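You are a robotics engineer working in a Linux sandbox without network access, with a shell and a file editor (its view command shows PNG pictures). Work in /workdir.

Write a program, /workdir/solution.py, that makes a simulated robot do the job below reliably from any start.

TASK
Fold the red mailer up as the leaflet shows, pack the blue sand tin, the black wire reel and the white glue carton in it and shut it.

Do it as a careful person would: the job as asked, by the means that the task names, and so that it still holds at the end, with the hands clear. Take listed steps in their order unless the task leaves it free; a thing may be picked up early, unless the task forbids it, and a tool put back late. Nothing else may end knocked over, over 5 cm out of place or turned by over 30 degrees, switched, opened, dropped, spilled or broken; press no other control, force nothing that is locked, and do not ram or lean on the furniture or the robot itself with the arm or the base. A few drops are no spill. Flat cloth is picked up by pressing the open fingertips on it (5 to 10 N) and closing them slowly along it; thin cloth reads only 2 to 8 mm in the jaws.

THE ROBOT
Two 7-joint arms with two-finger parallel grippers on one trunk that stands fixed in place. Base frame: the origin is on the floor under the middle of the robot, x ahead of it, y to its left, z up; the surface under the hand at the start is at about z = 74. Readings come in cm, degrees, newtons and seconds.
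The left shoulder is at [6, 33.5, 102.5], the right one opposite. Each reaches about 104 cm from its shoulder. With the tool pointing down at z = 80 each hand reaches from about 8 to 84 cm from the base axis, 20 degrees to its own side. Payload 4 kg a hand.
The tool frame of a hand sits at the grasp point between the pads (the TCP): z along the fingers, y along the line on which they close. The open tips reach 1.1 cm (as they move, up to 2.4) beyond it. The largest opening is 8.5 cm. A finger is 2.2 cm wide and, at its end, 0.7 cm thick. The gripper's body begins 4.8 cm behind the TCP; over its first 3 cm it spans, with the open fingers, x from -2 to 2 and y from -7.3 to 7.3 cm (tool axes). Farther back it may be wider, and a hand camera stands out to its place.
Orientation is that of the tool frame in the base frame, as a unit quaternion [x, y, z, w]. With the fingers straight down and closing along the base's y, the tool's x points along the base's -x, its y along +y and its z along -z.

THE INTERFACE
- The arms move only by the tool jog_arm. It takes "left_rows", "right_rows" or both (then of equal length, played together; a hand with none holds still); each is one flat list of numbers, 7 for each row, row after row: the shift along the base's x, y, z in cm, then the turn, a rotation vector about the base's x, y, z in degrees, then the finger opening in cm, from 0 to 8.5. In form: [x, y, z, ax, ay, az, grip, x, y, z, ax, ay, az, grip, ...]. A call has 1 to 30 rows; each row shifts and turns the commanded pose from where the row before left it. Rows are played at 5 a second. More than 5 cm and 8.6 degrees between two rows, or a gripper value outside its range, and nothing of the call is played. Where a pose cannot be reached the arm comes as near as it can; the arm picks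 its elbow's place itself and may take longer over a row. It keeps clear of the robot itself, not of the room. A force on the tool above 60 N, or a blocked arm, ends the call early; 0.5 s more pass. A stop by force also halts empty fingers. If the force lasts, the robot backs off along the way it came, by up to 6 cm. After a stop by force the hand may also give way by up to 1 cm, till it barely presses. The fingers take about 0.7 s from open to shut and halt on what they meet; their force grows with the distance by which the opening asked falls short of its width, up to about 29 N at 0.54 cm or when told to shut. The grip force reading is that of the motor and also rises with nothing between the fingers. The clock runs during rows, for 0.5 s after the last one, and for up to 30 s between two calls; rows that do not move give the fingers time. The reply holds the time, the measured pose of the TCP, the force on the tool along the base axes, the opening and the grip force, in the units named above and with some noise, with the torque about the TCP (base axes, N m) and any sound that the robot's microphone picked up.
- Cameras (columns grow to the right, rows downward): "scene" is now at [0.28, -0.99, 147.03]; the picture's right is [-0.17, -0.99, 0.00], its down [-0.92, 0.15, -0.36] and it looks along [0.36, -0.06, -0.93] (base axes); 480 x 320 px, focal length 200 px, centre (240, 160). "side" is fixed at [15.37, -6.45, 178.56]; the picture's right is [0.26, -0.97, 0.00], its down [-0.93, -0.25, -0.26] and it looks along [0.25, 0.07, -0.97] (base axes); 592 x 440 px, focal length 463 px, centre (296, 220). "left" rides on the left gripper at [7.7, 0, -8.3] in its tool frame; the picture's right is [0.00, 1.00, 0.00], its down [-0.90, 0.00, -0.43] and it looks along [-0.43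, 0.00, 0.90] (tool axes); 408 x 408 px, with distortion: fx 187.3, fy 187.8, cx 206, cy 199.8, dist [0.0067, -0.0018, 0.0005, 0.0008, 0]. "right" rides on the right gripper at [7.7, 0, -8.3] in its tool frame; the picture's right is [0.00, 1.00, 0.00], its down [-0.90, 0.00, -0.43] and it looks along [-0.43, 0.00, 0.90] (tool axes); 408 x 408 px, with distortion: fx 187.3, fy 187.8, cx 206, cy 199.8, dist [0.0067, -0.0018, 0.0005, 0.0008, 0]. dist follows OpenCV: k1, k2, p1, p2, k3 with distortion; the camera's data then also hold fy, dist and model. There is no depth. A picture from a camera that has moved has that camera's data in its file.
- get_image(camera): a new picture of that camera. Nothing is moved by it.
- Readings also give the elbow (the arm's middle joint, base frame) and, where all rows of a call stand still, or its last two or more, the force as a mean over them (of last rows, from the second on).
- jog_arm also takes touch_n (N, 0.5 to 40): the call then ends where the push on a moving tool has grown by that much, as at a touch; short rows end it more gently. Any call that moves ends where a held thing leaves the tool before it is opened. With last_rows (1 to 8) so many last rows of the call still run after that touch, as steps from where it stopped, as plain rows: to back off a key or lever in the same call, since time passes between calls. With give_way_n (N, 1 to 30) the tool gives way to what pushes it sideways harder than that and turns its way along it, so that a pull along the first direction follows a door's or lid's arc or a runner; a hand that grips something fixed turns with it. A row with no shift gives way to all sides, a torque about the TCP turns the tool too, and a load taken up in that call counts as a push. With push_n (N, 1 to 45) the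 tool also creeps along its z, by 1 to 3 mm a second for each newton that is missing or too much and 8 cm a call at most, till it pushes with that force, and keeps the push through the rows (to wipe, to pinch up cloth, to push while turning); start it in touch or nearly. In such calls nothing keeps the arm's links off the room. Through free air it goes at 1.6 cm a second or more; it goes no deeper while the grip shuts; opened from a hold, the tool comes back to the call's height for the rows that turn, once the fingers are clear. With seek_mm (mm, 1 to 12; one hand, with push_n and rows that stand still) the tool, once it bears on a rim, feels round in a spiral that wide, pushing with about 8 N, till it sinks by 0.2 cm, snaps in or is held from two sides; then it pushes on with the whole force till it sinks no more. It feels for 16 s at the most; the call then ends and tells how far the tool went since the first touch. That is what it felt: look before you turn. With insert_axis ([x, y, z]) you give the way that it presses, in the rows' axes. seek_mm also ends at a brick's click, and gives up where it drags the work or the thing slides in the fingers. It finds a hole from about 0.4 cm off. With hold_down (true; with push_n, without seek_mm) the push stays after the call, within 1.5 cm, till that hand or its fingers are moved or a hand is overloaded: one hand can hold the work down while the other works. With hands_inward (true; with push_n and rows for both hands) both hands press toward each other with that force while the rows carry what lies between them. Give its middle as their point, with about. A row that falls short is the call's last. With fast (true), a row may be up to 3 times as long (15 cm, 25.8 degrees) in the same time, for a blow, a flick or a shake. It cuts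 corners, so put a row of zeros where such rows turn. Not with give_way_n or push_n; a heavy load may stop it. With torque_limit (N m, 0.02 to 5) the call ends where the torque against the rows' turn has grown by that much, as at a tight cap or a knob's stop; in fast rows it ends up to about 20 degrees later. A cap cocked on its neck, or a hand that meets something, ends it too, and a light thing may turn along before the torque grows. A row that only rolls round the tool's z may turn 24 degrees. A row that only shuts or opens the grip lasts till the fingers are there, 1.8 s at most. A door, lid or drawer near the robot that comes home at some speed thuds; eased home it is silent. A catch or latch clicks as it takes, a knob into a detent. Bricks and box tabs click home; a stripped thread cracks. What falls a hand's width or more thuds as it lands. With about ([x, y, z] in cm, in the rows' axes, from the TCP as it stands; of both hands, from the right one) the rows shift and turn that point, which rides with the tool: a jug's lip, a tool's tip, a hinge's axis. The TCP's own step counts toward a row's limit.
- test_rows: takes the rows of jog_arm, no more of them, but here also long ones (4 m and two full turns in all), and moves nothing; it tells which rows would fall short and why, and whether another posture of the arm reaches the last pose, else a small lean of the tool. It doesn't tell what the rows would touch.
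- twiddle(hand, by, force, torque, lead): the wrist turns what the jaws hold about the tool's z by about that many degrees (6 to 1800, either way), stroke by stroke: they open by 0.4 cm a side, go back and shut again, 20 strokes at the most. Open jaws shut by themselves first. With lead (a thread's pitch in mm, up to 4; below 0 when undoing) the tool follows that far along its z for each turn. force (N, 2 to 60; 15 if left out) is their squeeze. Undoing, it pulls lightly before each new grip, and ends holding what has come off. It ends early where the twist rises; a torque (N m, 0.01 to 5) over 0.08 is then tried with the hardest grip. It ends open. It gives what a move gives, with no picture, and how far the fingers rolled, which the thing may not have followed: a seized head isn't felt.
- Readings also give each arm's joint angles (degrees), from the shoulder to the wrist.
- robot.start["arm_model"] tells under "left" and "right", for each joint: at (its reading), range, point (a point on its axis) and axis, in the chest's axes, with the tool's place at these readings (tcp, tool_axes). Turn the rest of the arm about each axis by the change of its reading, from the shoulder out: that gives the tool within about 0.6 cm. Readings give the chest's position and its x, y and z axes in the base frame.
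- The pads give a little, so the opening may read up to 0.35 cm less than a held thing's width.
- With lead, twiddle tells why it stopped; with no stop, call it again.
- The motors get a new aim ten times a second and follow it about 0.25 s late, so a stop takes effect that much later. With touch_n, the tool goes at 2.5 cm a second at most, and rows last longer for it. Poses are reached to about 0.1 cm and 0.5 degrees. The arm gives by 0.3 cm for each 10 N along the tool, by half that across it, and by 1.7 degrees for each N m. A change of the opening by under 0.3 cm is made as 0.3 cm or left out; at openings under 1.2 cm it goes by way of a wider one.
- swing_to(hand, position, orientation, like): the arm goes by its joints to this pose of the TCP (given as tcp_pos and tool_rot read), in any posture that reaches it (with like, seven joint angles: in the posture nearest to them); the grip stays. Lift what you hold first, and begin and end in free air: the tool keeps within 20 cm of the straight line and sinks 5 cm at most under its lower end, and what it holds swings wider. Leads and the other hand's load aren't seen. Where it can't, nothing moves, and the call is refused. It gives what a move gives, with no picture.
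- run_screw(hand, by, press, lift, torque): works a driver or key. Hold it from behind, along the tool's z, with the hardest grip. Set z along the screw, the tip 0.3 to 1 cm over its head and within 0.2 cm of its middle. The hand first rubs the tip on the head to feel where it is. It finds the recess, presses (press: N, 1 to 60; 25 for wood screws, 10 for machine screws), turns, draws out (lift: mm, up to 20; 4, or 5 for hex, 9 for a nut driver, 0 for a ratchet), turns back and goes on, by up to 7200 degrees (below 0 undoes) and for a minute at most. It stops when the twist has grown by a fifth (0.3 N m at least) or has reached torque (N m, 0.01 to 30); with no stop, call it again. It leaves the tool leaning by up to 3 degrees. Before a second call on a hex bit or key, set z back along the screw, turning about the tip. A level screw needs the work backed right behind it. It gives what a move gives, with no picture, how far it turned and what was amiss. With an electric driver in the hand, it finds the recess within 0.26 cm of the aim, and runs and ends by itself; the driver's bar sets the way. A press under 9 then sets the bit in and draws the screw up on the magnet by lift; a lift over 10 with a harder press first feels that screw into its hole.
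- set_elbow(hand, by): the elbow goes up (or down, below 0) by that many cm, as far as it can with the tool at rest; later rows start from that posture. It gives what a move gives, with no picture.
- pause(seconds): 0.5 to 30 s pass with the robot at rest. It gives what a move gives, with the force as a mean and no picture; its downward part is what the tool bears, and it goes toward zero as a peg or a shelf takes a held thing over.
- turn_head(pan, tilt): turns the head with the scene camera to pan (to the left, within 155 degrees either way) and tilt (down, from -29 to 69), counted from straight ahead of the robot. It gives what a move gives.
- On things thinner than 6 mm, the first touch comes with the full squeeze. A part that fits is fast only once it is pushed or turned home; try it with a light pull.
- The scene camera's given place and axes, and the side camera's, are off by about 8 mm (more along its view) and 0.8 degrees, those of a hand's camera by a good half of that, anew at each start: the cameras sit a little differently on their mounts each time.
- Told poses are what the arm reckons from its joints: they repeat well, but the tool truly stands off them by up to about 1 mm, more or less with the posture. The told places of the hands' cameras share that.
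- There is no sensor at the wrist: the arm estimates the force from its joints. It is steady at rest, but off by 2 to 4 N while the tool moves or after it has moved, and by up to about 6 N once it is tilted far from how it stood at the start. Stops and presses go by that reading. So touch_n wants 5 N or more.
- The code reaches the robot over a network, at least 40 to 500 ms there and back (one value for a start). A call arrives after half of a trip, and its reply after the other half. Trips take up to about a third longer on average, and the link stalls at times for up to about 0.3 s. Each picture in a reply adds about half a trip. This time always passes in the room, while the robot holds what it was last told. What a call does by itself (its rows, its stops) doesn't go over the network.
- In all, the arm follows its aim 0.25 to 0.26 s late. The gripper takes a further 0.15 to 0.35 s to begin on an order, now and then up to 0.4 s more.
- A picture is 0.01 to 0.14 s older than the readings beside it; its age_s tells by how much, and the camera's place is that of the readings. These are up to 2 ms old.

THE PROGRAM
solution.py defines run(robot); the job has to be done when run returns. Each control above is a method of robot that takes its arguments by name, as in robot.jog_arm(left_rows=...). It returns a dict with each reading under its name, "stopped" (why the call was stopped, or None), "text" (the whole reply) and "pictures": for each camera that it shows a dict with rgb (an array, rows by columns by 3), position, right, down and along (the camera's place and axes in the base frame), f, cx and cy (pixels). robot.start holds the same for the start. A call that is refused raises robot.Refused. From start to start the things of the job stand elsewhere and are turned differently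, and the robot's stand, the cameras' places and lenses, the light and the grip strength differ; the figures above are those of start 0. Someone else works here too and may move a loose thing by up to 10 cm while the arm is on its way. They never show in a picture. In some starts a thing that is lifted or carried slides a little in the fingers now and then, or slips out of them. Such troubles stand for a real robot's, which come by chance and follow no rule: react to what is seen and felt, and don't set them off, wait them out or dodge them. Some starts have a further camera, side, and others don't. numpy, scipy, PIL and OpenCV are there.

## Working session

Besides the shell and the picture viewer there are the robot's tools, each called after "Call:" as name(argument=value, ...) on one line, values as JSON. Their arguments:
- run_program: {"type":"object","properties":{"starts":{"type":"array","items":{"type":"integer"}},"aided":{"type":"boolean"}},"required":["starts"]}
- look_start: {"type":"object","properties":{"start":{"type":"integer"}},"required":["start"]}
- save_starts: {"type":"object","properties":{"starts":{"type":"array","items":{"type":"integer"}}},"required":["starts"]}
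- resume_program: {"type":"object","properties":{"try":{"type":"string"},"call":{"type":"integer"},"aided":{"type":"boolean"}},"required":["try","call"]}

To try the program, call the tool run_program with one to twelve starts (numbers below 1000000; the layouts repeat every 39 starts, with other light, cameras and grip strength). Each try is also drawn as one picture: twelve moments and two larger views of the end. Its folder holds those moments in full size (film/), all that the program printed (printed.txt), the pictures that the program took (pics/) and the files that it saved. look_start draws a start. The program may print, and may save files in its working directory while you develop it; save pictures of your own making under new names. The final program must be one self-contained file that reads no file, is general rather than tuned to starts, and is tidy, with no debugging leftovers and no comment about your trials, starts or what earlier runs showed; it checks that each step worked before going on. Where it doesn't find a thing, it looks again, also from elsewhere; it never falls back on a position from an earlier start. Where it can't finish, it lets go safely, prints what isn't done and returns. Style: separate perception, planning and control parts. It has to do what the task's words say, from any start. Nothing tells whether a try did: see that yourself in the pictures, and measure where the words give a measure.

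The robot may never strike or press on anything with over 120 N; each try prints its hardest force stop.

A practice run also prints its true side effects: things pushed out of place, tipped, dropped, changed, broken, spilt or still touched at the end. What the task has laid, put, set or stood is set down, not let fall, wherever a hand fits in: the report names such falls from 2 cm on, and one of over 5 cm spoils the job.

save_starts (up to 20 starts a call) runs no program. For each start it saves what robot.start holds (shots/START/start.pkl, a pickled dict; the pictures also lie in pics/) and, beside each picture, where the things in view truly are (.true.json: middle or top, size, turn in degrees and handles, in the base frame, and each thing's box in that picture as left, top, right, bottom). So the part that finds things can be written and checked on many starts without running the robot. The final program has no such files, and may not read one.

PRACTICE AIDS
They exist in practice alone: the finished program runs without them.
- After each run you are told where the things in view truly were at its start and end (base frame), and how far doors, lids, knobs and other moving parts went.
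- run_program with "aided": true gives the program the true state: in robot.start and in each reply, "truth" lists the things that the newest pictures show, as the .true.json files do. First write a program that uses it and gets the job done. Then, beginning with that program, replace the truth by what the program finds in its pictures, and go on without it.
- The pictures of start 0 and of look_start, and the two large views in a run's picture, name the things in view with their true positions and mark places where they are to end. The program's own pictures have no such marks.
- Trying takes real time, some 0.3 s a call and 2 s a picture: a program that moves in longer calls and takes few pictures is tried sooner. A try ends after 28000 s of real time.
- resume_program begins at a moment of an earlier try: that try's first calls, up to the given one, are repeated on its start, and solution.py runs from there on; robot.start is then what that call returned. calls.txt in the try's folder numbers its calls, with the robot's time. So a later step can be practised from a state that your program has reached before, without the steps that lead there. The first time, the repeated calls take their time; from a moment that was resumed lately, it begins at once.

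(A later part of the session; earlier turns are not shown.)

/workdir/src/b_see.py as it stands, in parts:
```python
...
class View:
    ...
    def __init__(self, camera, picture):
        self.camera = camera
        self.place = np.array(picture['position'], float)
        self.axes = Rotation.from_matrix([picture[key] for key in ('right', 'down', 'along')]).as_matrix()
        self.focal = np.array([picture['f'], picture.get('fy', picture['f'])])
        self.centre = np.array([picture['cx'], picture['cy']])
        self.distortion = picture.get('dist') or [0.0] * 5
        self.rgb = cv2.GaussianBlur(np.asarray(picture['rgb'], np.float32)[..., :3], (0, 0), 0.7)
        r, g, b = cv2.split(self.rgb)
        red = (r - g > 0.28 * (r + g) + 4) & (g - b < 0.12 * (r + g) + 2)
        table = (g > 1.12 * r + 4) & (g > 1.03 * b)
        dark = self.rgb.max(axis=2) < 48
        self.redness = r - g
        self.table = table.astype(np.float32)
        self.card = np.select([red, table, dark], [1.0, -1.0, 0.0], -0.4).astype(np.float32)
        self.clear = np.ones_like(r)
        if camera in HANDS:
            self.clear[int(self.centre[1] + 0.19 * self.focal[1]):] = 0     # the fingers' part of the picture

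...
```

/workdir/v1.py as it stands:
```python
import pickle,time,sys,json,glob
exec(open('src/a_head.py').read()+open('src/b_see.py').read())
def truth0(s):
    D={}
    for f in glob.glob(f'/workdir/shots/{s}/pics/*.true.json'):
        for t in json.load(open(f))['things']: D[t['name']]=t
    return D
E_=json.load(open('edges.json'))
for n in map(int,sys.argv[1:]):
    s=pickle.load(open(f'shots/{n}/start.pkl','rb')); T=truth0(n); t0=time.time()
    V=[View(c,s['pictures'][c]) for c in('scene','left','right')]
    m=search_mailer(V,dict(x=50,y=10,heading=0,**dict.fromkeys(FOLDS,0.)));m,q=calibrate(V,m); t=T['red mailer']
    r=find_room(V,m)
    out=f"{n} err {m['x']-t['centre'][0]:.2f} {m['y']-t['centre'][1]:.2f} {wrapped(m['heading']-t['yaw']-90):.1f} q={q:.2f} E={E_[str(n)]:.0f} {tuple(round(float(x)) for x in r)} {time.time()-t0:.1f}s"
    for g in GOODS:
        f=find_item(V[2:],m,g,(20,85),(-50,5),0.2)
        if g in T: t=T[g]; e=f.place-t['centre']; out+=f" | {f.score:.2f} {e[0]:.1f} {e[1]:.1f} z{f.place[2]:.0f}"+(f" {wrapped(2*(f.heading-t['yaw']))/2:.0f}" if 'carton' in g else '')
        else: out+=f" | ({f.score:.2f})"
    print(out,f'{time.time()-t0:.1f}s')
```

```bash
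cd /workdir; sed -i "s/picture.get('dist') or \[0.0\] \* 5/picture.get('dist', np.zeros(5))/" src/b_see.py; python3 v1.py $(seq 0 38)
```

```text
0 err 0.07 -0.41 -0.3 q=0.99 E=20 (20, 66, -14, 66) 1.7s | 0.93 0.1 -0.2 z74 | 0.57 0.1 -0.4 z74 | 0.80 0.4 -0.2 z75 2 5.0s
1 err 0.10 -0.02 -0.3 q=0.96 E=38 (39, 86, -11, 78) 1.2s | 0.91 -0.0 -0.1 z75 | 0.66 -0.0 -0.4 z75 | 0.74 0.2 -0.3 z75 0 4.3s
2 err 0.37 0.20 0.5 q=0.96 E=50 (50, 96, -16, 36) 1.6s | 0.92 0.4 0.2 z75 | 0.68 1.1 0.4 z74 | 0.51 -14.6 -0.3 z75 -1 4.6s
3 err -0.19 0.29 -0.3 q=0.96 E=29 (29, 75, -19, 68) 1.7s | 0.92 -0.3 0.3 z74 | 0.47 -0.2 0.5 z74 | 0.78 -0.4 0.3 z75 1 4.9s
4 err 0.21 0.08 0.5 q=0.97 E=30 (30, 76, -14, 70) 1.7s | 0.90 0.3 0.3 z74 | 0.46 0.4 0.3 z74 | 0.81 0.2 0.2 z75 2 4.9s
5 err 0.37 -0.06 -0.2 q=0.98 E=49 (50, 96, -18, 44) 1.5s | 0.26 -0.9 -1.2 z74 | 0.70 0.9 0.4 z74 | 0.85 0.4 0.0 z75 1 4.8s
6 err 0.30 0.12 -0.1 q=0.98 E=42 (40, 86, -13, 78) 1.6s | 0.80 0.6 0.3 z74 | 0.58 0.1 0.2 z75 | 0.81 0.1 0.2 z75 0 4.9s
7 err -0.41 -0.22 0.2 q=0.96 E=39 (40, 86, -14, 78) 1.7s | 0.93 -0.6 -0.2 z75 | 0.61 0.1 -0.5 z74 | 0.52 -15.4 -2.5 z75 -1 4.7s
8 err 0.17 0.08 -0.3 q=0.94 E=20 (20, 66, -10, 65) 1.0s | 0.92 -0.1 0.3 z74 | 0.60 0.1 0.1 z75 | 0.84 0.2 0.0 z75 0 3.5s
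9 err -0.06 0.06 -0.2 q=0.98 E=26 (25, 70, -16, 67) 0.9s | 0.89 -0.1 0.5 z74 | 0.44 -0.2 0.5 z74 | 0.80 0.1 0.0 z75 -1 3.4s
10 err -0.07 -0.08 0.6 q=0.97 E=24 (24, 70, -9, 70) 1.1s | 0.92 0.1 0.0 z75 | 0.58 -0.3 0.4 z74 | 0.65 7.1 -35.9 z74 -66 3.6s
11 err -0.01 -0.19 0.7 q=0.99 E=20 (20, 66, -12, 70) 1.2s | 0.22 0.8 -0.8 z74 | 0.47 -0.0 0.2 z74 | 0.84 0.1 0.2 z74 2 4.3s
12 err -0.23 -0.08 -0.2 q=0.96 E=29 (29, 75, -12, 69) 1.5s | 0.91 -0.2 0.0 z75 | 0.36 -0.2 0.1 z74 | 0.84 -0.2 0.1 z75 -2 4.9s
13 err 0.35 0.09 -0.1 q=0.99 E=19 (20, 66, -9, 69) 1.7s | 0.87 0.1 0.3 z74 | 0.63 0.1 0.3 z74 | 0.80 0.3 0.4 z75 0 5.1s
14 err -0.18 0.13 -0.1 q=0.98 E=28 (29, 76, -10, 76) 1.6s | 0.86 -0.0 0.1 z75 | 0.43 -13.9 -1.4 z75 | 0.82 -0.1 -0.1 z75 1 4.9s
15 err 0.40 0.31 -0.9 q=0.99 E=40 (40, 86, -11, 38) 1.7s | 0.89 0.1 0.2 z75 | 0.67 -0.1 0.2 z75 | 0.85 -0.1 0.0 z75 0 5.0s
16 err 0.06 -0.30 0.6 q=0.95 E=24 (24, 70, -26, 60) 1.8s | 0.89 -0.1 0.0 z74 | 0.63 0.2 -0.5 z75 | 0.81 0.1 -0.6 z75 0 4.8s
17 err -0.36 -0.28 -0.4 q=0.96 E=38 (38, 86, -14, 66) 1.3s | 0.94 -0.4 -0.1 z75 | 0.44 -0.3 -0.4 z75 | 0.74 -0.4 -0.1 z75 0 4.5s
18 err -0.46 -0.05 0.5 q=0.97 E=29 (29, 75, -20, 71) 1.5s | 0.91 -0.2 0.3 z74 | 0.35 -0.3 0.3 z74 | 0.85 -0.6 0.1 z75 2 4.7s
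19 err -0.00 -0.36 0.4 q=0.97 E=24 (25, 72, -16, 65) 1.7s | 0.91 0.2 -0.4 z75 | 0.65 0.3 0.0 z74 | 0.87 0.2 -0.4 z75 2 4.5s
20 err 0.76 0.00 0.4 q=0.99 E=26 (26, 71, -20, 66) 1.1s | 0.93 0.5 0.2 z74 | 0.63 0.6 0.4 z74 | 0.85 0.6 0.0 z75 0 3.8s
21 err -0.22 0.13 0.3 q=0.99 E=29 (29, 76, -14, 74) 1.1s | 0.89 -0.0 0.4 z74 | 0.40 -0.1 0.3 z74 | 0.82 -0.1 0.1 z75 0 3.8s
22 err -0.12 0.07 -0.3 q=0.99 E=20 (20, 66, -6, 72) 1.5s | 0.15 13.5 7.4 z74 | 0.63 -0.3 0.0 z75 | 0.85 -0.2 0.1 z75 1 4.1s
23 err 0.21 0.01 0.4 q=0.97 E=29 (29, 76, -10, 74) 1.1s | 0.94 0.3 0.0 z74 | 0.57 0.4 0.2 z74 | 0.83 0.3 -0.1 z75 -1 4.2s
24 err 0.21 0.11 -0.5 q=0.98 E=40 (40, 86, -11, 77) 1.0s | 0.91 0.1 0.1 z75 | 0.64 0.2 0.3 z74 | 0.85 0.1 0.0 z75 0 3.6s
25 err 0.07 0.28 0.3 q=0.98 E=30 (29, 76, -12, 74) 1.3s | 0.87 -0.2 0.4 z74 | 0.36 -0.2 0.2 z75 | 0.82 -0.1 0.2 z75 0 4.1s
26 err -0.11 0.39 -0.3 q=0.99 E=19 (20, 65, -10, 69) 1.2s | 0.94 -0.2 0.4 z75 | 0.56 -0.2 0.4 z75 | 0.52 15.3 2.1 z75 -12 3.6s
27 err 0.05 -0.15 0.2 q=0.98 E=28 (29, 76, -12, 71) 1.0s | 0.86 0.2 0.0 z74 | 0.64 0.3 0.0 z74 | 0.78 -0.0 -0.1 z75 1 3.5s
28 err 0.11 0.06 -0.3 q=0.98 E=50 (50, 96, -11, 36) 1.0s | 0.15 -9.7 -11.6 z74 | 0.34 -36.0 5.9 z75 | 0.78 -0.0 0.1 z75 -2 3.4s
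29 err 0.02 0.46 0.5 q=0.99 E=19 (20, 66, -9, 68) 1.0s | 0.12 11.4 -22.5 z75 | 0.28 7.0 4.9 z74 | 0.71 5.6 -36.0 z75 28 3.4s
30 err 0.10 0.34 -0.1 q=0.98 E=28 (30, 76, -18, 68) 1.0s | 0.91 -0.1 0.7 z74 | 0.45 0.2 0.3 z75 | 0.80 0.1 0.4 z75 2 3.5s
31 err -0.49 0.16 0.2 q=0.99 E=20 (20, 66, -12, 68) 1.1s | 0.94 -0.4 0.3 z74 | 0.46 -0.4 0.2 z75 | 0.69 -0.0 0.0 z75 8 3.5s
32 err 0.48 -0.08 0.2 q=0.98 E=40 (40, 86, -10, 38) 1.0s | 0.80 -0.0 -0.1 z75 | 0.57 0.1 -0.1 z75 | 0.59 0.3 -0.2 z75 3 3.4s
33 err -0.35 -0.46 -0.3 q=0.97 E=24 (24, 70, -10, 64) 1.0s | 0.90 -0.3 -0.4 z75 | 0.50 -0.6 -0.4 z75 | 0.76 -0.5 -0.3 z75 2 3.3s
34 err 0.44 0.00 -0.3 q=0.97 E=51 (50, 96, -14, 38) 0.9s | 0.14 -1.5 0.2 z74 | 0.39 -37.9 6.5 z75 | 0.48 -37.3 9.8 z75 82 3.2s
35 err 0.11 0.21 -0.1 q=0.97 E=19 (20, 66, -12, 67) 1.5s | 0.91 -0.0 0.5 z74 | 0.48 -0.2 0.6 z74 | 0.59 5.2 -32.1 z74 -79 3.8s
36 err 0.36 -0.13 0.4 q=0.94 E=25 (24, 72, -25, 63) 1.1s | 0.13 -14.2 0.2 z74 | 0.28 -8.4 2.0 z74 | 0.78 0.4 -0.3 z75 2 3.4s
37 err 0.52 -0.28 -0.7 q=0.98 E=20 (20, 66, -14, 66) 1.0s | 0.87 0.2 0.2 z74 | 0.28 0.6 -2.9 z74 | 0.83 0.3 -0.4 z75 -1 3.2s
38 err 0.06 -0.17 0.2 q=0.98 E=40 (40, 86, -14, 78) 0.8s | 0.95 0.1 -0.1 z75 | 0.51 0.2 0.3 z74 | 0.75 -0.0 -0.3 z75 -2 3.1s
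```

```bash
cd /workdir; grep -h -i "held thing\|STOP" runs/*/printed.txt | cut -c1-200 | sort | uniq -c | sort -rn | head -20; grep -h "out of reach" runs/*/printed.txt | grep -v "^elbow" | cut -c1-220 | head -5
```

```text
      7 ['stopped', 'text', 't', 'left_tcp_pos', 'left_tool_rot', 'left_contact_force', 'left_moment', 'left_gripper_width', 'left_gripper_force', 'left_joint angles', 'left_elbow', 'right_tcp_pos', 'right_to
      6   >> stops so far: 1, the hardest at 60 N
      5 STOP ["right hand out of reach, approached as far as the arm can: row 1 (row 1: the arm would meet the robot's body; short by 1.0 cm and 1.0 degrees)"]
      2 STOP ["right hand out of reach, approached as far as the arm can: row 1 (row 1: the arm would meet the robot's body; short by 0.8 cm and 4.0 degrees)"]
      1 ['stopped', 't', 'left_tcp_pos', 'left_tool_rot', 'left_contact_force', 'left_mean force', 'left_moment', 'left_gripper_width', 'left_gripper_force', 'left_joint angles', 'left_elbow', 'right_tcp_pos'
      1 STOP stopped in row 7 (right hand): the held thing left the tool; the commanded pose is now the measured one
      1 STOP stopped in row 5 (right hand): the force on the tool passed its limit at 69 N (the readings are from after the stop); the commanded pose is now the measured one
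      1 STOP stopped in row 5 (right hand): the force on the tool passed its limit at 65 N (the readings are from after the stop); the commanded pose is now the measured one
      1 STOP stopped in row 2 (left hand): the arm was blocked; the commanded pose is now the measured one
      1 STOP stopped in row 2 (left hand): the arm was blocked (upper arm on something outside); the commanded pose is now the measured one
      1 STOP stopped in row 17 (right hand): the held thing left the tool; the commanded pose is now the measured one
      1 STOP stopped in row 16 (left hand): the force on the tool changed by as much as was asked; the commanded pose now lies on the row's line, as far along as the tool got ["stopped in row 16 (left hand): 
      1 STOP stopped in row 12 (right hand): the force on the tool changed by as much as was asked; the commanded pose now lies on the row's line, as far along as the tool got ["stopped in row 12 (right hand)
      1 STOP stopped in row 1 (right hand): the force on the tool passed its limit at 60 N (the readings are from after the stop); the commanded pose is now the measured one
      1 STOP ['right hand out of reach, approached as far as the arm can: row 5 (row 5: joint 6, 7 at its end (1 is at the shoulder); short by 0.1 cm and 7.0 degrees)']
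      1 STOP ['right hand out of reach, approached as far as the arm can: row 4 (row 4: joint 4 at its end (1 is at the shoulder); short by 1.0 cm and 0.0 degrees)']
      1 STOP ['right hand out of reach, approached as far as the arm can: row 24 (row 24: joint 7 at its end (1 is at the shoulder); short by 0.5 cm and 0.0 degrees)']
      1 STOP ['right hand out of reach, approached as far as the arm can: row 2 (row 2: joint 7 at its end (1 is at the shoulder); short by 0.9 cm and 2.0 degrees)']
      1 STOP ['right hand out of reach, approached as far as the arm can: row 2 (row 2: joint 7 at its end (1 is at the shoulder); short by 0.5 cm and 0.0 degrees)']
      1 STOP ['right hand out of reach, approached as far as the arm can: row 2 (row 2: joint 4 at its end (1 is at the shoulder); short by 1.8 cm and 0.0 degrees)']
OFF left 7.09 0.3 ['left hand out of reach, approached as far as the arm can: row 3 (row 3: joint 4 at its end (1 is at the shoulder); short by 1.6 cm and 0.0 degrees)']
OFF right 5.54 0.0 ['left hand out of reach, approached as far as the arm can: row 3 (row 3: joint 4 at its end (1 is at the shoulder); short by 1.6 cm and 0.0 degrees)']
above t=5 L[0.0, 4.92, 8.58] F[-1.0, 1.0, 1.0] R[-13.56, -6.09, 6.54] F[-1.0, 1.0, 1.0] box[0.0, 0.0, 0.1],-68,0  left hand out of reach, approached as far as the arm can: row 3 (row 3: joint 4 at its end (1 is at the sh
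STOP ["right hand out of reach, approached as far as the arm can: row 15 (row 15: the arm would meet the robot's body; short by 1.0 cm and 2.0 degrees)"]
STOP ["right hand out of reach, approached as far as the arm can: row 1 (row 1: the arm would meet the robot's body; short by 2.7 cm and 2.0 degrees)"]
```

```bash
cd /workdir && ls && ls src
```

```text
arm.py
dev.py
e1.py
e2.py
edges.json
fitik.py
lay.py
mk.sh
mont.py
p1.py
p2.py
p2_worked.py
pics
rect.py
runs
shots
sim.py
solution.py
src
start0
survey.py
t1.py
t2.py
t3.py
t4.py
table.py
v
v1.py
a_head.py
b_see.py
```

```bash
cd /workdir && cat src/a_head.py && cat src/b_see.py
```

```text
"""Folds the red mailer up, packs the tin, the reel and the carton in it, and shuts it.

The parts: the things (shapes and frames), perception (pictures to places and fold angles),
planning (places to paths), control (paths to rows), and the job (steps, checks and repeats).
Lengths are in cm, angles in degrees, forces in N.
"""
from collections import namedtuple

import cv2
import numpy as np
from scipy.spatial.transform import Rotation

# ======================================================================================
# The things
# ======================================================================================

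X, Y, Z = np.eye(3)
HANDS = {'left': 1, 'right': -1}
OTHER = {'left': 'right', 'right': 'left'}
TABLE = 74.0

# The mailer's die-cut, in its own frame: origin under the middle of the base, x toward the lid.
CARD = 0.28
SKIN = CARD / 2
DEPTH, WIDTH = 5.65, 9.33           # half sizes of the base
END_WALL, SIDE_WALL, WALL_TOP, INNER_WALL = 5.8, 5.8, 0.67, 5.55
EAR_CREASE, WING_CREASE = 9.0, 8.21
LID, TUCK = 10.96, 5.08
RIM = SKIN + END_WALL               # height of the lid's crease when the walls stand
FLAP_REACH = 22.3                   # of the flat side flaps, from the middle of the base
LID_REACH = 28.6                    # of the flat lid with its tuck flap

Panel = namedtuple('Panel', 'parent outline hinge axis')
Item = namedtuple('Item', 'length width height round')
GOODS = {'blue sand tin': Item(5.0, 5.0, 3.1, True),
         'black wire reel': Item(4.8, 4.8, 2.6, True),
         'white glue carton': Item(6.6, 3.2, 2.6, False)}
BOARD = 1.0                         # thickness of the board that the goods come on


class Trouble(Exception):
    """A step didn't go as planned."""


def cos_sin(angle):
    return np.cos(np.radians(angle)), np.sin(np.radians(angle))


def turn_about(axis, angle=1.0):
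    """The rotation matrix for a turn about an axis, or for a rotation vector."""
    return cv2.Rodrigues(np.radians(angle) * np.asarray(axis, float))[0]


def turn_between(start, goal):
    """The rotation vector that takes one orientation to another."""
    return Rotation.from_matrix(goal @ start.T).as_rotvec(degrees=True)


def wrapped(angle):
    return (angle + 180) % 360 - 180


def die_cut():
    """The panels of the blank, parents first. A positive angle folds a panel up."""
    def strip(x0, x1, y0, y1):
        return np.array([(x0, y0), (x1, y0), (x1, y1), (x0, y1)])

    lid = DEPTH + END_WALL
    tuck = lid + LID
    top = WIDTH + SIDE_WALL
    inner = top + WALL_TOP
    ear = np.array([(5.98, 9.0), (11.27, 9.0), (11.27, 11.8), (9.7, 14.15), (5.98, 14.15)])
    wing = np.array([(11.8, 8.21), (12.4, 9.7), (13.7, 11.3), (15.2, 12.4), (16.8, 13.1), (20.1, 13.1),
                     (21.75, 8.21)])
    half_tuck = np.array([(0, 7.65), (3.6, 7.65), (4.65, 7.2), (TUCK, 6.1)]) + (tuck, 0)
    inner_wall = np.array([(-5.3, 0), (5.3, 0), (5.05, INNER_WALL), (-5.05, INNER_WALL)]) + (0, inner)
    panels = {
        'base': Panel(None, strip(-DEPTH, DEPTH, -WIDTH, WIDTH), None, None),
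        'front wall': Panel('base', strip(-lid, -DEPTH, -EAR_CREASE, EAR_CREASE), -DEPTH * X, Y),
        'back wall': Panel('base', strip(DEPTH, lid, -EAR_CREASE, EAR_CREASE), DEPTH * X, -Y),
        'lid': Panel('back wall', strip(lid, tuck, -WING_CREASE, WING_CREASE), lid * X, -Y),
        'tuck flap': Panel('lid', np.vstack([half_tuck, half_tuck[::-1] * (1, -1)]), tuck * X, -Y)}
    for side, sign in HANDS.items():
        for name, parent, outline, crease in (
                ('front ear', 'front wall', ear * (-1, 1), EAR_CREASE),
                ('back ear', 'back wall', ear, EAR_CREASE),
                ('lid wing', 'lid', wing, WING_CREASE),
                ('outer wall', 'base', strip(-DEPTH, DEPTH, WIDTH, top), WIDTH),
                ('wall top', f'{side} outer wall', strip(-5.3, 5.3, top, inner), top),
                ('inner wall', f'{side} wall top', inner_wall, inner)):
            panels[f'{side} {name}'] = Panel(parent, outline * (1, sign), crease * sign * Y, sign * X)
    return panels


PANELS = die_cut()
FOLDS = list(PANELS)[1:]


def place_panels(mailer):
    """The axes and origins of all panels, for a mailer given by x, y, heading and fold angles."""
    placed = {'base': (turn_about(Z, mailer['heading']), np.array([mailer['x'], mailer['y'], TABLE + SKIN]))}
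    for name in FOLDS:
        panel = PANELS[name]
        axes, origin = placed[panel.parent]
        folded = axes @ turn_about(panel.axis, mailer[name])
        placed[name] = folded, origin + (axes - folded) @ panel.hinge
    return [np.array(part) for part in zip(*placed.values())]


# ======================================================================================
# Perception
# ======================================================================================

PRISMS = [np.array([(x, y, z) for x, y in panel.outline for z in (-SKIN, SKIN)]) for panel in PANELS.values()]
CORNERS = np.vstack(PRISMS)
CORNER_PANEL = np.repeat(np.arange(len(PRISMS)), [len(prism) for prism in PRISMS])
PANEL_STARTS = np.cumsum([len(prism) for prism in PRISMS])[:-1]
PLACE = {'x': 2.0, 'y': 2.0, 'heading': 6.0}

Room = namedtuple('Room', 'near far right left')
Found = namedtuple('Found', 'place heading score')


def mount_keys(camera):
    """The names of a camera's mounting errors: three shifts and three turns."""
    return [(camera, i) for i in range(6)]


def sample(image, pixels):
    """The image's values at these (column, row) places; zero outside it."""
    pixels = np.clip(pixels - 0.5, -1e4, 1e4).astype(np.float32)
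    return cv2.remap(image, pixels[..., 0], pixels[..., 1], cv2.INTER_LINEAR)


class View:
    """A picture with its camera, and what the colour of each pixel tells."""

    def __init__(self, camera, picture):
        self.camera = camera
        self.place = np.array(picture['position'], float)
        self.axes = Rotation.from_matrix([picture[key] for key in ('right', 'down', 'along')]).as_matrix()
        self.focal = np.array([picture['f'], picture.get('fy', picture['f'])])
        self.centre = np.array([picture['cx'], picture['cy']])
        self.distortion = picture.get('dist', np.zeros(5))
        self.rgb = cv2.GaussianBlur(np.asarray(picture['rgb'], np.float32)[..., :3], (0, 0), 0.7)
        r, g, b = cv2.split(self.rgb)
        red = (r - g > 0.28 * (r + g) + 4) & (g - b < 0.12 * (r + g) + 2)
        table = (g > 1.12 * r + 4) & (g > 1.03 * b)
        dark = self.rgb.max(axis=2) < 48
        self.redness = r - g
        self.table = table.astype(np.float32)
        self.card = np.select([red, table, dark], [1.0, -1.0, 0.0], -0.4).astype(np.float32)
        self.clear = np.ones_like(r)
        if camera in HANDS:
            self.clear[int(self.centre[1] + 0.19 * self.focal[1]):] = 0     # the fingers' part of the picture

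    def project(self, points, mounts):
        """Where points of the base frame lie in the picture, given the camera's mounting errors."""
        error = np.array([mounts.get(key, 0.0) for key in mount_keys(self.camera)])
        seen = (points - self.place) @ (turn_about(error[3:]) @ self.axes).T + error[:3]
        u, v = (np.clip(seen[..., i] / np.maximum(seen[..., 2], 0.5), -3, 3) for i in (0, 1))
        k1, k2, p1, p2, k3 = self.distortion
        r2 = np.minimum(u * u + v * v, 3.0)
        radial = 1 + r2 * (k1 + r2 * (k2 + r2 * k3))
        bent = np.stack([u * radial + 2 * p1 * u * v + p2 * (r2 + 2 * u * u),
                         v * radial + 2 * p2 * u * v + p1 * (r2 + 2 * v * v)], axis=-1)
        return bent * self.focal + self.centre

    def ground_point(self, pixel, height):
        """About where the ray through a pixel meets a level plane."""
        ray = np.append((pixel - self.centre) / self.focal, 1) @ self.axes
        return self.place + ray * (height - self.place[2]) / min(ray[2], -0.1)


def on_panels(placed, panel, local):
    axes, origins = placed
    return np.einsum('nij,nj->ni', axes[panel], local) + origins[panel]


def silhouette(view, mailer, placed):
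    """The mask of the modelled mailer in a view, and each panel's corners with their hull."""
    mask = np.zeros(view.card.shape, np.uint8)
    pixels = view.project(on_panels(placed, CORNER_PANEL, CORNERS), mailer).astype(np.float32)
    hulls = []
    for corners in np.split(pixels, PANEL_STARTS):
        hull = cv2.convexHull(corners, returnPoints=False).ravel()
        cv2.fillConvexPoly(mask, ((corners[hull] - 0.5) * 8).round().astype(np.int32), 1, shift=3)
        hulls.append((corners, hull))
    return mask, hulls


def overlap(views, mailer):
    """How much red the modelled mailer covers, less what else it covers, in pixels."""
    placed = place_panels(mailer)
    return sum(float(view.card[silhouette(view, mailer, placed)[0] > 0].sum()) for view in views)


def match_outline(view, mailer, span):
    """Points of the model's outline, each with the red edge found within span pixels across it.

    Returns their panels, places on the panels, normals and edge pixels, and how many could have shown.
    """
    placed = place_panels(mailer)
    mask, hulls = silhouette(view, mailer, placed)
    panel, local, normal = [], [], []
    for i, (corners, hull) in enumerate(hulls):
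        for a, b in zip(hull, np.roll(hull, -1)):
            along = corners[b] - corners[a]
            count = min(int(np.hypot(*along) / 3), 60)
            for share in (np.arange(count) + 0.5) / max(count, 1):
                panel.append(i)
                local.append(PRISMS[i][a] + share * (PRISMS[i][b] - PRISMS[i][a]))
                normal.append(np.array([along[1], -along[0]]) / np.hypot(*along))
    panel, local, normal = np.array(panel, int), np.reshape(local, (-1, 3)), np.reshape(normal, (-1, 2))
    if len(panel) == 0:
        return panel, local, normal, normal, 0
    pixels = view.project(on_panels(placed, panel, local), mailer)
    steps = np.arange(-span - 2.5, span + 3, 0.5)
    lines = pixels[:, None] + steps[:, None] * normal[:, None]
    beside = (steps >= 2) & (steps <= 4)
    card, redness = sample(view.card, lines), sample(view.redness, lines)
    could_show = ((sample(mask, lines)[:, beside].max(axis=1) == 0)
                  & (np.abs(card[:, np.abs(steps) == 3]).min(axis=1) > 0.2))
    fall = redness[:, :-2] - redness[:, 2:]
    before, here, after = fall[:, 3:-5], fall[:, 4:-4], fall[:, 5:-3]
    edge = (card[:, :-10] > 0.5) & (card[:, 10:] < -0.2) & (here >= before) & (here > after) & (here > 6)
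    best = np.arange(len(panel)), np.argmax(np.where(edge, here, 0), axis=1)
    curve = np.minimum(before[best] - 2 * here[best] + after[best], -1e-3)
    offset = steps[5:-5][best[1]] + 0.25 * (before[best] - after[best]) / curve
    keep = could_show & edge.any(axis=1)
    found = pixels + offset[:, None] * normal
    return panel[keep], local[keep], normal[keep], found[keep], int(could_show.sum())


def fit_outline(views, mailer, doubts, spans=(7, 5, 3, 2, 2)):
    """Fits the values named in doubts (name: standard deviation) to the red edges in the views.

    Returns the fitted mailer and the share of its outline that lies on such an edge.
    """
    names, sigma = list(doubts), np.array(list(doubts.values()))
    start = np.array([mailer.get(name, 0.0) for name in names])
    change = np.zeros(len(names))

    def changed(by):
        return {**mailer, **dict(zip(names, start + by * sigma))}

    def misses(by):
        model = changed(by)
        placed = place_panels(model)
        return np.concatenate([((view.project(on_panels(placed, panel, local), model) - found) * normal).sum(axis=1)
                               for view, (panel, local, normal, found, _) in zip(views, matches)])

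    for span in spans:
        matches = [match_outline(view, changed(change), span) for view in views]
        miss = misses(change)
        slopes = np.stack([(misses(change + 0.01 * unit) - miss) / 0.01 for unit in np.eye(len(names))], axis=1)
        step = np.zeros(len(names))
        for _ in range(4):
            weights = 0.3 / (1 + ((miss + slopes @ step) / (0.3 * span)) ** 2)
            weighted = slopes.T * weights
            step = -np.linalg.solve(weighted @ slopes + np.eye(len(names)), weighted @ miss + change)
        change = change + step
    could_show = sum(match[-1] for match in matches)
    return changed(change), np.sum(np.abs(misses(change)) < 1.5) / max(could_show, 60)


def climb(views, mailer, step):
    """Shifts and turns the model in ever smaller steps for as long as it covers more red."""
    best = overlap(views, mailer)
    while step > 0.2:
        trials = [{**mailer, name: mailer[name] + sign * step * doubt / 2}
                  for name, doubt in PLACE.items() for sign in (-1, 1)]
        scores = [overlap(views, trial) for trial in trials]
        if max(scores) > best:
            best, mailer = max(scores), trials[int(np.argmax(scores))]
        else:
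            step /= 2
    return mailer


def search_mailer(views, mailer):
    """Looks for the mailer, folded as it is, round the largest red patch of each view."""
    trials = []
    for view in views:
        count, _, stats, centres = cv2.connectedComponentsWithStats((view.card > 0.5).astype(np.uint8))
        if count < 2:
            continue
        patch = centres[1 + np.argmax(stats[1:, cv2.CC_STAT_AREA])]
        for heading in range(-180, 180, 15):
            trial = {**mailer, 'x': 0.0, 'y': 0.0, 'heading': heading}
            middle = on_panels(place_panels(trial), CORNER_PANEL, CORNERS).mean(axis=0)
            trial['x'], trial['y'], _ = view.ground_point(patch, middle[2]) - middle
            trials.append(trial)
    trials.sort(key=lambda trial: -overlap(views, trial))
    return max((climb(views, trial, 4.0) for trial in trials[:6] + [mailer]), key=lambda trial: overlap(views, trial))


def scan_folds(views, mailer, folds):
    """Tries each of these folds at all angles; a fold that doesn't show stays as it is thought to be."""
    for name in folds:
        angles = mailer[name] + np.arange(-176, 177, 4.0)
        angles = angles[(angles > -85) & (angles < 170)]
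        scores = [overlap(views, {**mailer, name: angle}) - min(12 * abs(angle - mailer[name]), 90) for angle in angles]
        mailer = {**mailer, name: angles[int(np.argmax(scores))]}
    return mailer


def track_mailer(views, mailer, worked):
    """Where the mailer is now and how far the folds worked on went; also how well that fits."""
    doubts = {**PLACE, **dict.fromkeys(FOLDS, 2.0), **dict.fromkeys(worked, 8.0)}
    fits = []
    for guess in (lambda: mailer, lambda: search_mailer(views, mailer)):
        model = scan_folds(views, guess(), worked)
        model = scan_folds(views, climb(views, model, 1.0), worked)
        fits.append(fit_outline(views, model, doubts))
        if fits[-1][1] > 0.7:
            break
    return max(fits, key=lambda fit: fit[1])


def calibrate(views, mailer):
    """Fits the cameras' mounting errors together with the place of the flat blank."""
    doubts = dict(PLACE)
    for camera in sorted({view.camera for view in views}):
        doubts.update(zip(mount_keys(camera), [0.5] * 6 if camera in HANDS else [1.0] * 6))
    return fit_outline(views, mailer, doubts, (10, 8, 6, 4, 3, 2, 2))


def level_grid(x_range, y_range, cell, height):
    x, y = np.meshgrid(np.arange(*x_range, cell), np.arange(*y_range, cell), indexing='ij')
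    return np.stack([x, y, np.full_like(x, height, float)], axis=-1)


def find_room(views, mailer):
    """The limits of the bare table round the mailer: its front edge, and what stands behind and beside."""
    grid = level_grid((0.0, 120.0), (-80.0, 80.0), 0.5, TABLE)
    bare = (np.max([sample(view.table, view.project(grid, mailer)) for view in views], axis=0) > 0.5).astype(np.uint8)
    corners = (on_panels(place_panels(mailer), CORNER_PANEL, CORNERS) - grid[0, 0])[:, 1::-1] / 0.5
    blank = np.zeros_like(bare)
    for panel in np.split(corners.round().astype(np.int32), PANEL_STARTS):
        cv2.fillConvexPoly(blank, cv2.convexHull(panel), 1)
    taken = cv2.morphologyEx(1 - (bare | blank), cv2.MORPH_OPEN, np.ones((5, 5), np.uint8)) > 0
    x, y = grid[taken][:, 0], grid[taken][:, 1]
    aside = y - mailer['y']
    near = x[(np.abs(aside) < 15) & (x < mailer['x'])].max(initial=0.0)
    far = x[(np.abs(aside) < 15) & (x > mailer['x'] + FLAP_REACH)].min(initial=120.0)
    between = (x > near + 4) & (x < min(far - 4, mailer['x'] + LID_REACH))
    return Room(near, far, y[between & (aside < 0)].max(initial=-80.0), y[between & (aside > 0)].min(initial=80.0))


def item_templates(item, cell):
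    """For each heading of an item: its top's inside, and its outline's normals as three products."""
    size = int(4.2 / cell)
    x, y = np.mgrid[-size:size + 1, -size:size + 1] * cell
    for heading in [0] if item.round else range(-90, 90, 4):
        c, s = cos_sin(heading)
        outside = np.hypot(x, y) - item.length / 2 if item.round else np.maximum(
            np.abs(c * x + s * y) - item.length / 2, np.abs(c * y - s * x) - item.width / 2)
        nx, ny = np.gradient(outside, cell)
        line = np.exp(-(outside / cell) ** 2)
        inside = (outside < -0.25).astype(float)
        yield heading, inside / inside.sum(), [line * part / line.sum() for part in (nx * nx, 2 * nx * ny, ny * ny)]


def item_scores(view, mounts, name, grid, cell):
    """How much each cell of a level grid looks like the middle of an item's top, for each heading."""
    def mean(image, kernel):
        return cv2.filter2D(image.astype(np.float32), -1, kernel / 1.0)

    pixels = view.project(grid, mounts)
    rgb, clear = sample(view.rgb, pixels), sample(view.clear, pixels) > 0.99
    r, g, b = cv2.split(rgb)
    light = np.log(np.maximum(g, b) + 10)
    gx, gy = np.gradient(cv2.GaussianBlur(light, (0, 0), 0.1 / cell), cell)
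    power = gx * gx + gy * gy + 0.3 ** 2
    edges = [clear * part / power for part in (gx * gx, gx * gy, gy * gy)]
    plain = rgb.max(axis=2) - rgb.min(axis=2) < 0.22 * rgb.max(axis=2) + 6
    blue = b - np.maximum(r, g) > 0.22 * b + 8
    white = plain & (rgb.min(axis=2) > 135)
    orange = (r > 150) & (g > 0.45 * r) & (b < 0.6 * r)
    scores = []
    for _, inside, outline in item_templates(GOODS[name], cell):
        if name == 'black wire reel':
            hub = np.clip((mean(light, inside) - cv2.GaussianBlur(light, (0, 0), 0.2 / cell)) / 0.3, 0, 1)
            looks = mean(plain & (rgb.max(axis=2) < 135), inside) * (0.4 + 0.6 * hub)
        elif name == 'blue sand tin':
            looks = np.minimum(mean(white | blue, inside) / 0.8, 1) * np.clip(mean(blue, inside) / 0.06, 0.3, 1)
        else:
            looks = np.minimum(mean(white | orange, inside) / 0.7, 1) * (1 - np.minimum(mean(blue, inside) / 0.1, 1))
        scores.append(looks * sum(mean(edge, part) for edge, part in zip(edges, outline)))
    return np.array(scores)


def find_item(views, mounts, name, x_range, y_range, cell):
    """The best place of an item's bottom in this region, on the board or at the table's level."""
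    item, finds = GOODS[name], []
    headings = [template[0] for template in item_templates(item, cell)]
    for level in (TABLE + BOARD, TABLE):
        grid = level_grid(x_range, y_range, cell, level + item.height)
        scores = np.mean([item_scores(view, mounts, name, grid, cell) for view in views], axis=0)
        k, i, j = np.unravel_index(np.argmax(scores), scores.shape)
        finds.append(Found(grid[i, j] - item.height * Z, headings[k], scores[k, i, j]))
    return max(finds, key=lambda found: found.score)
```

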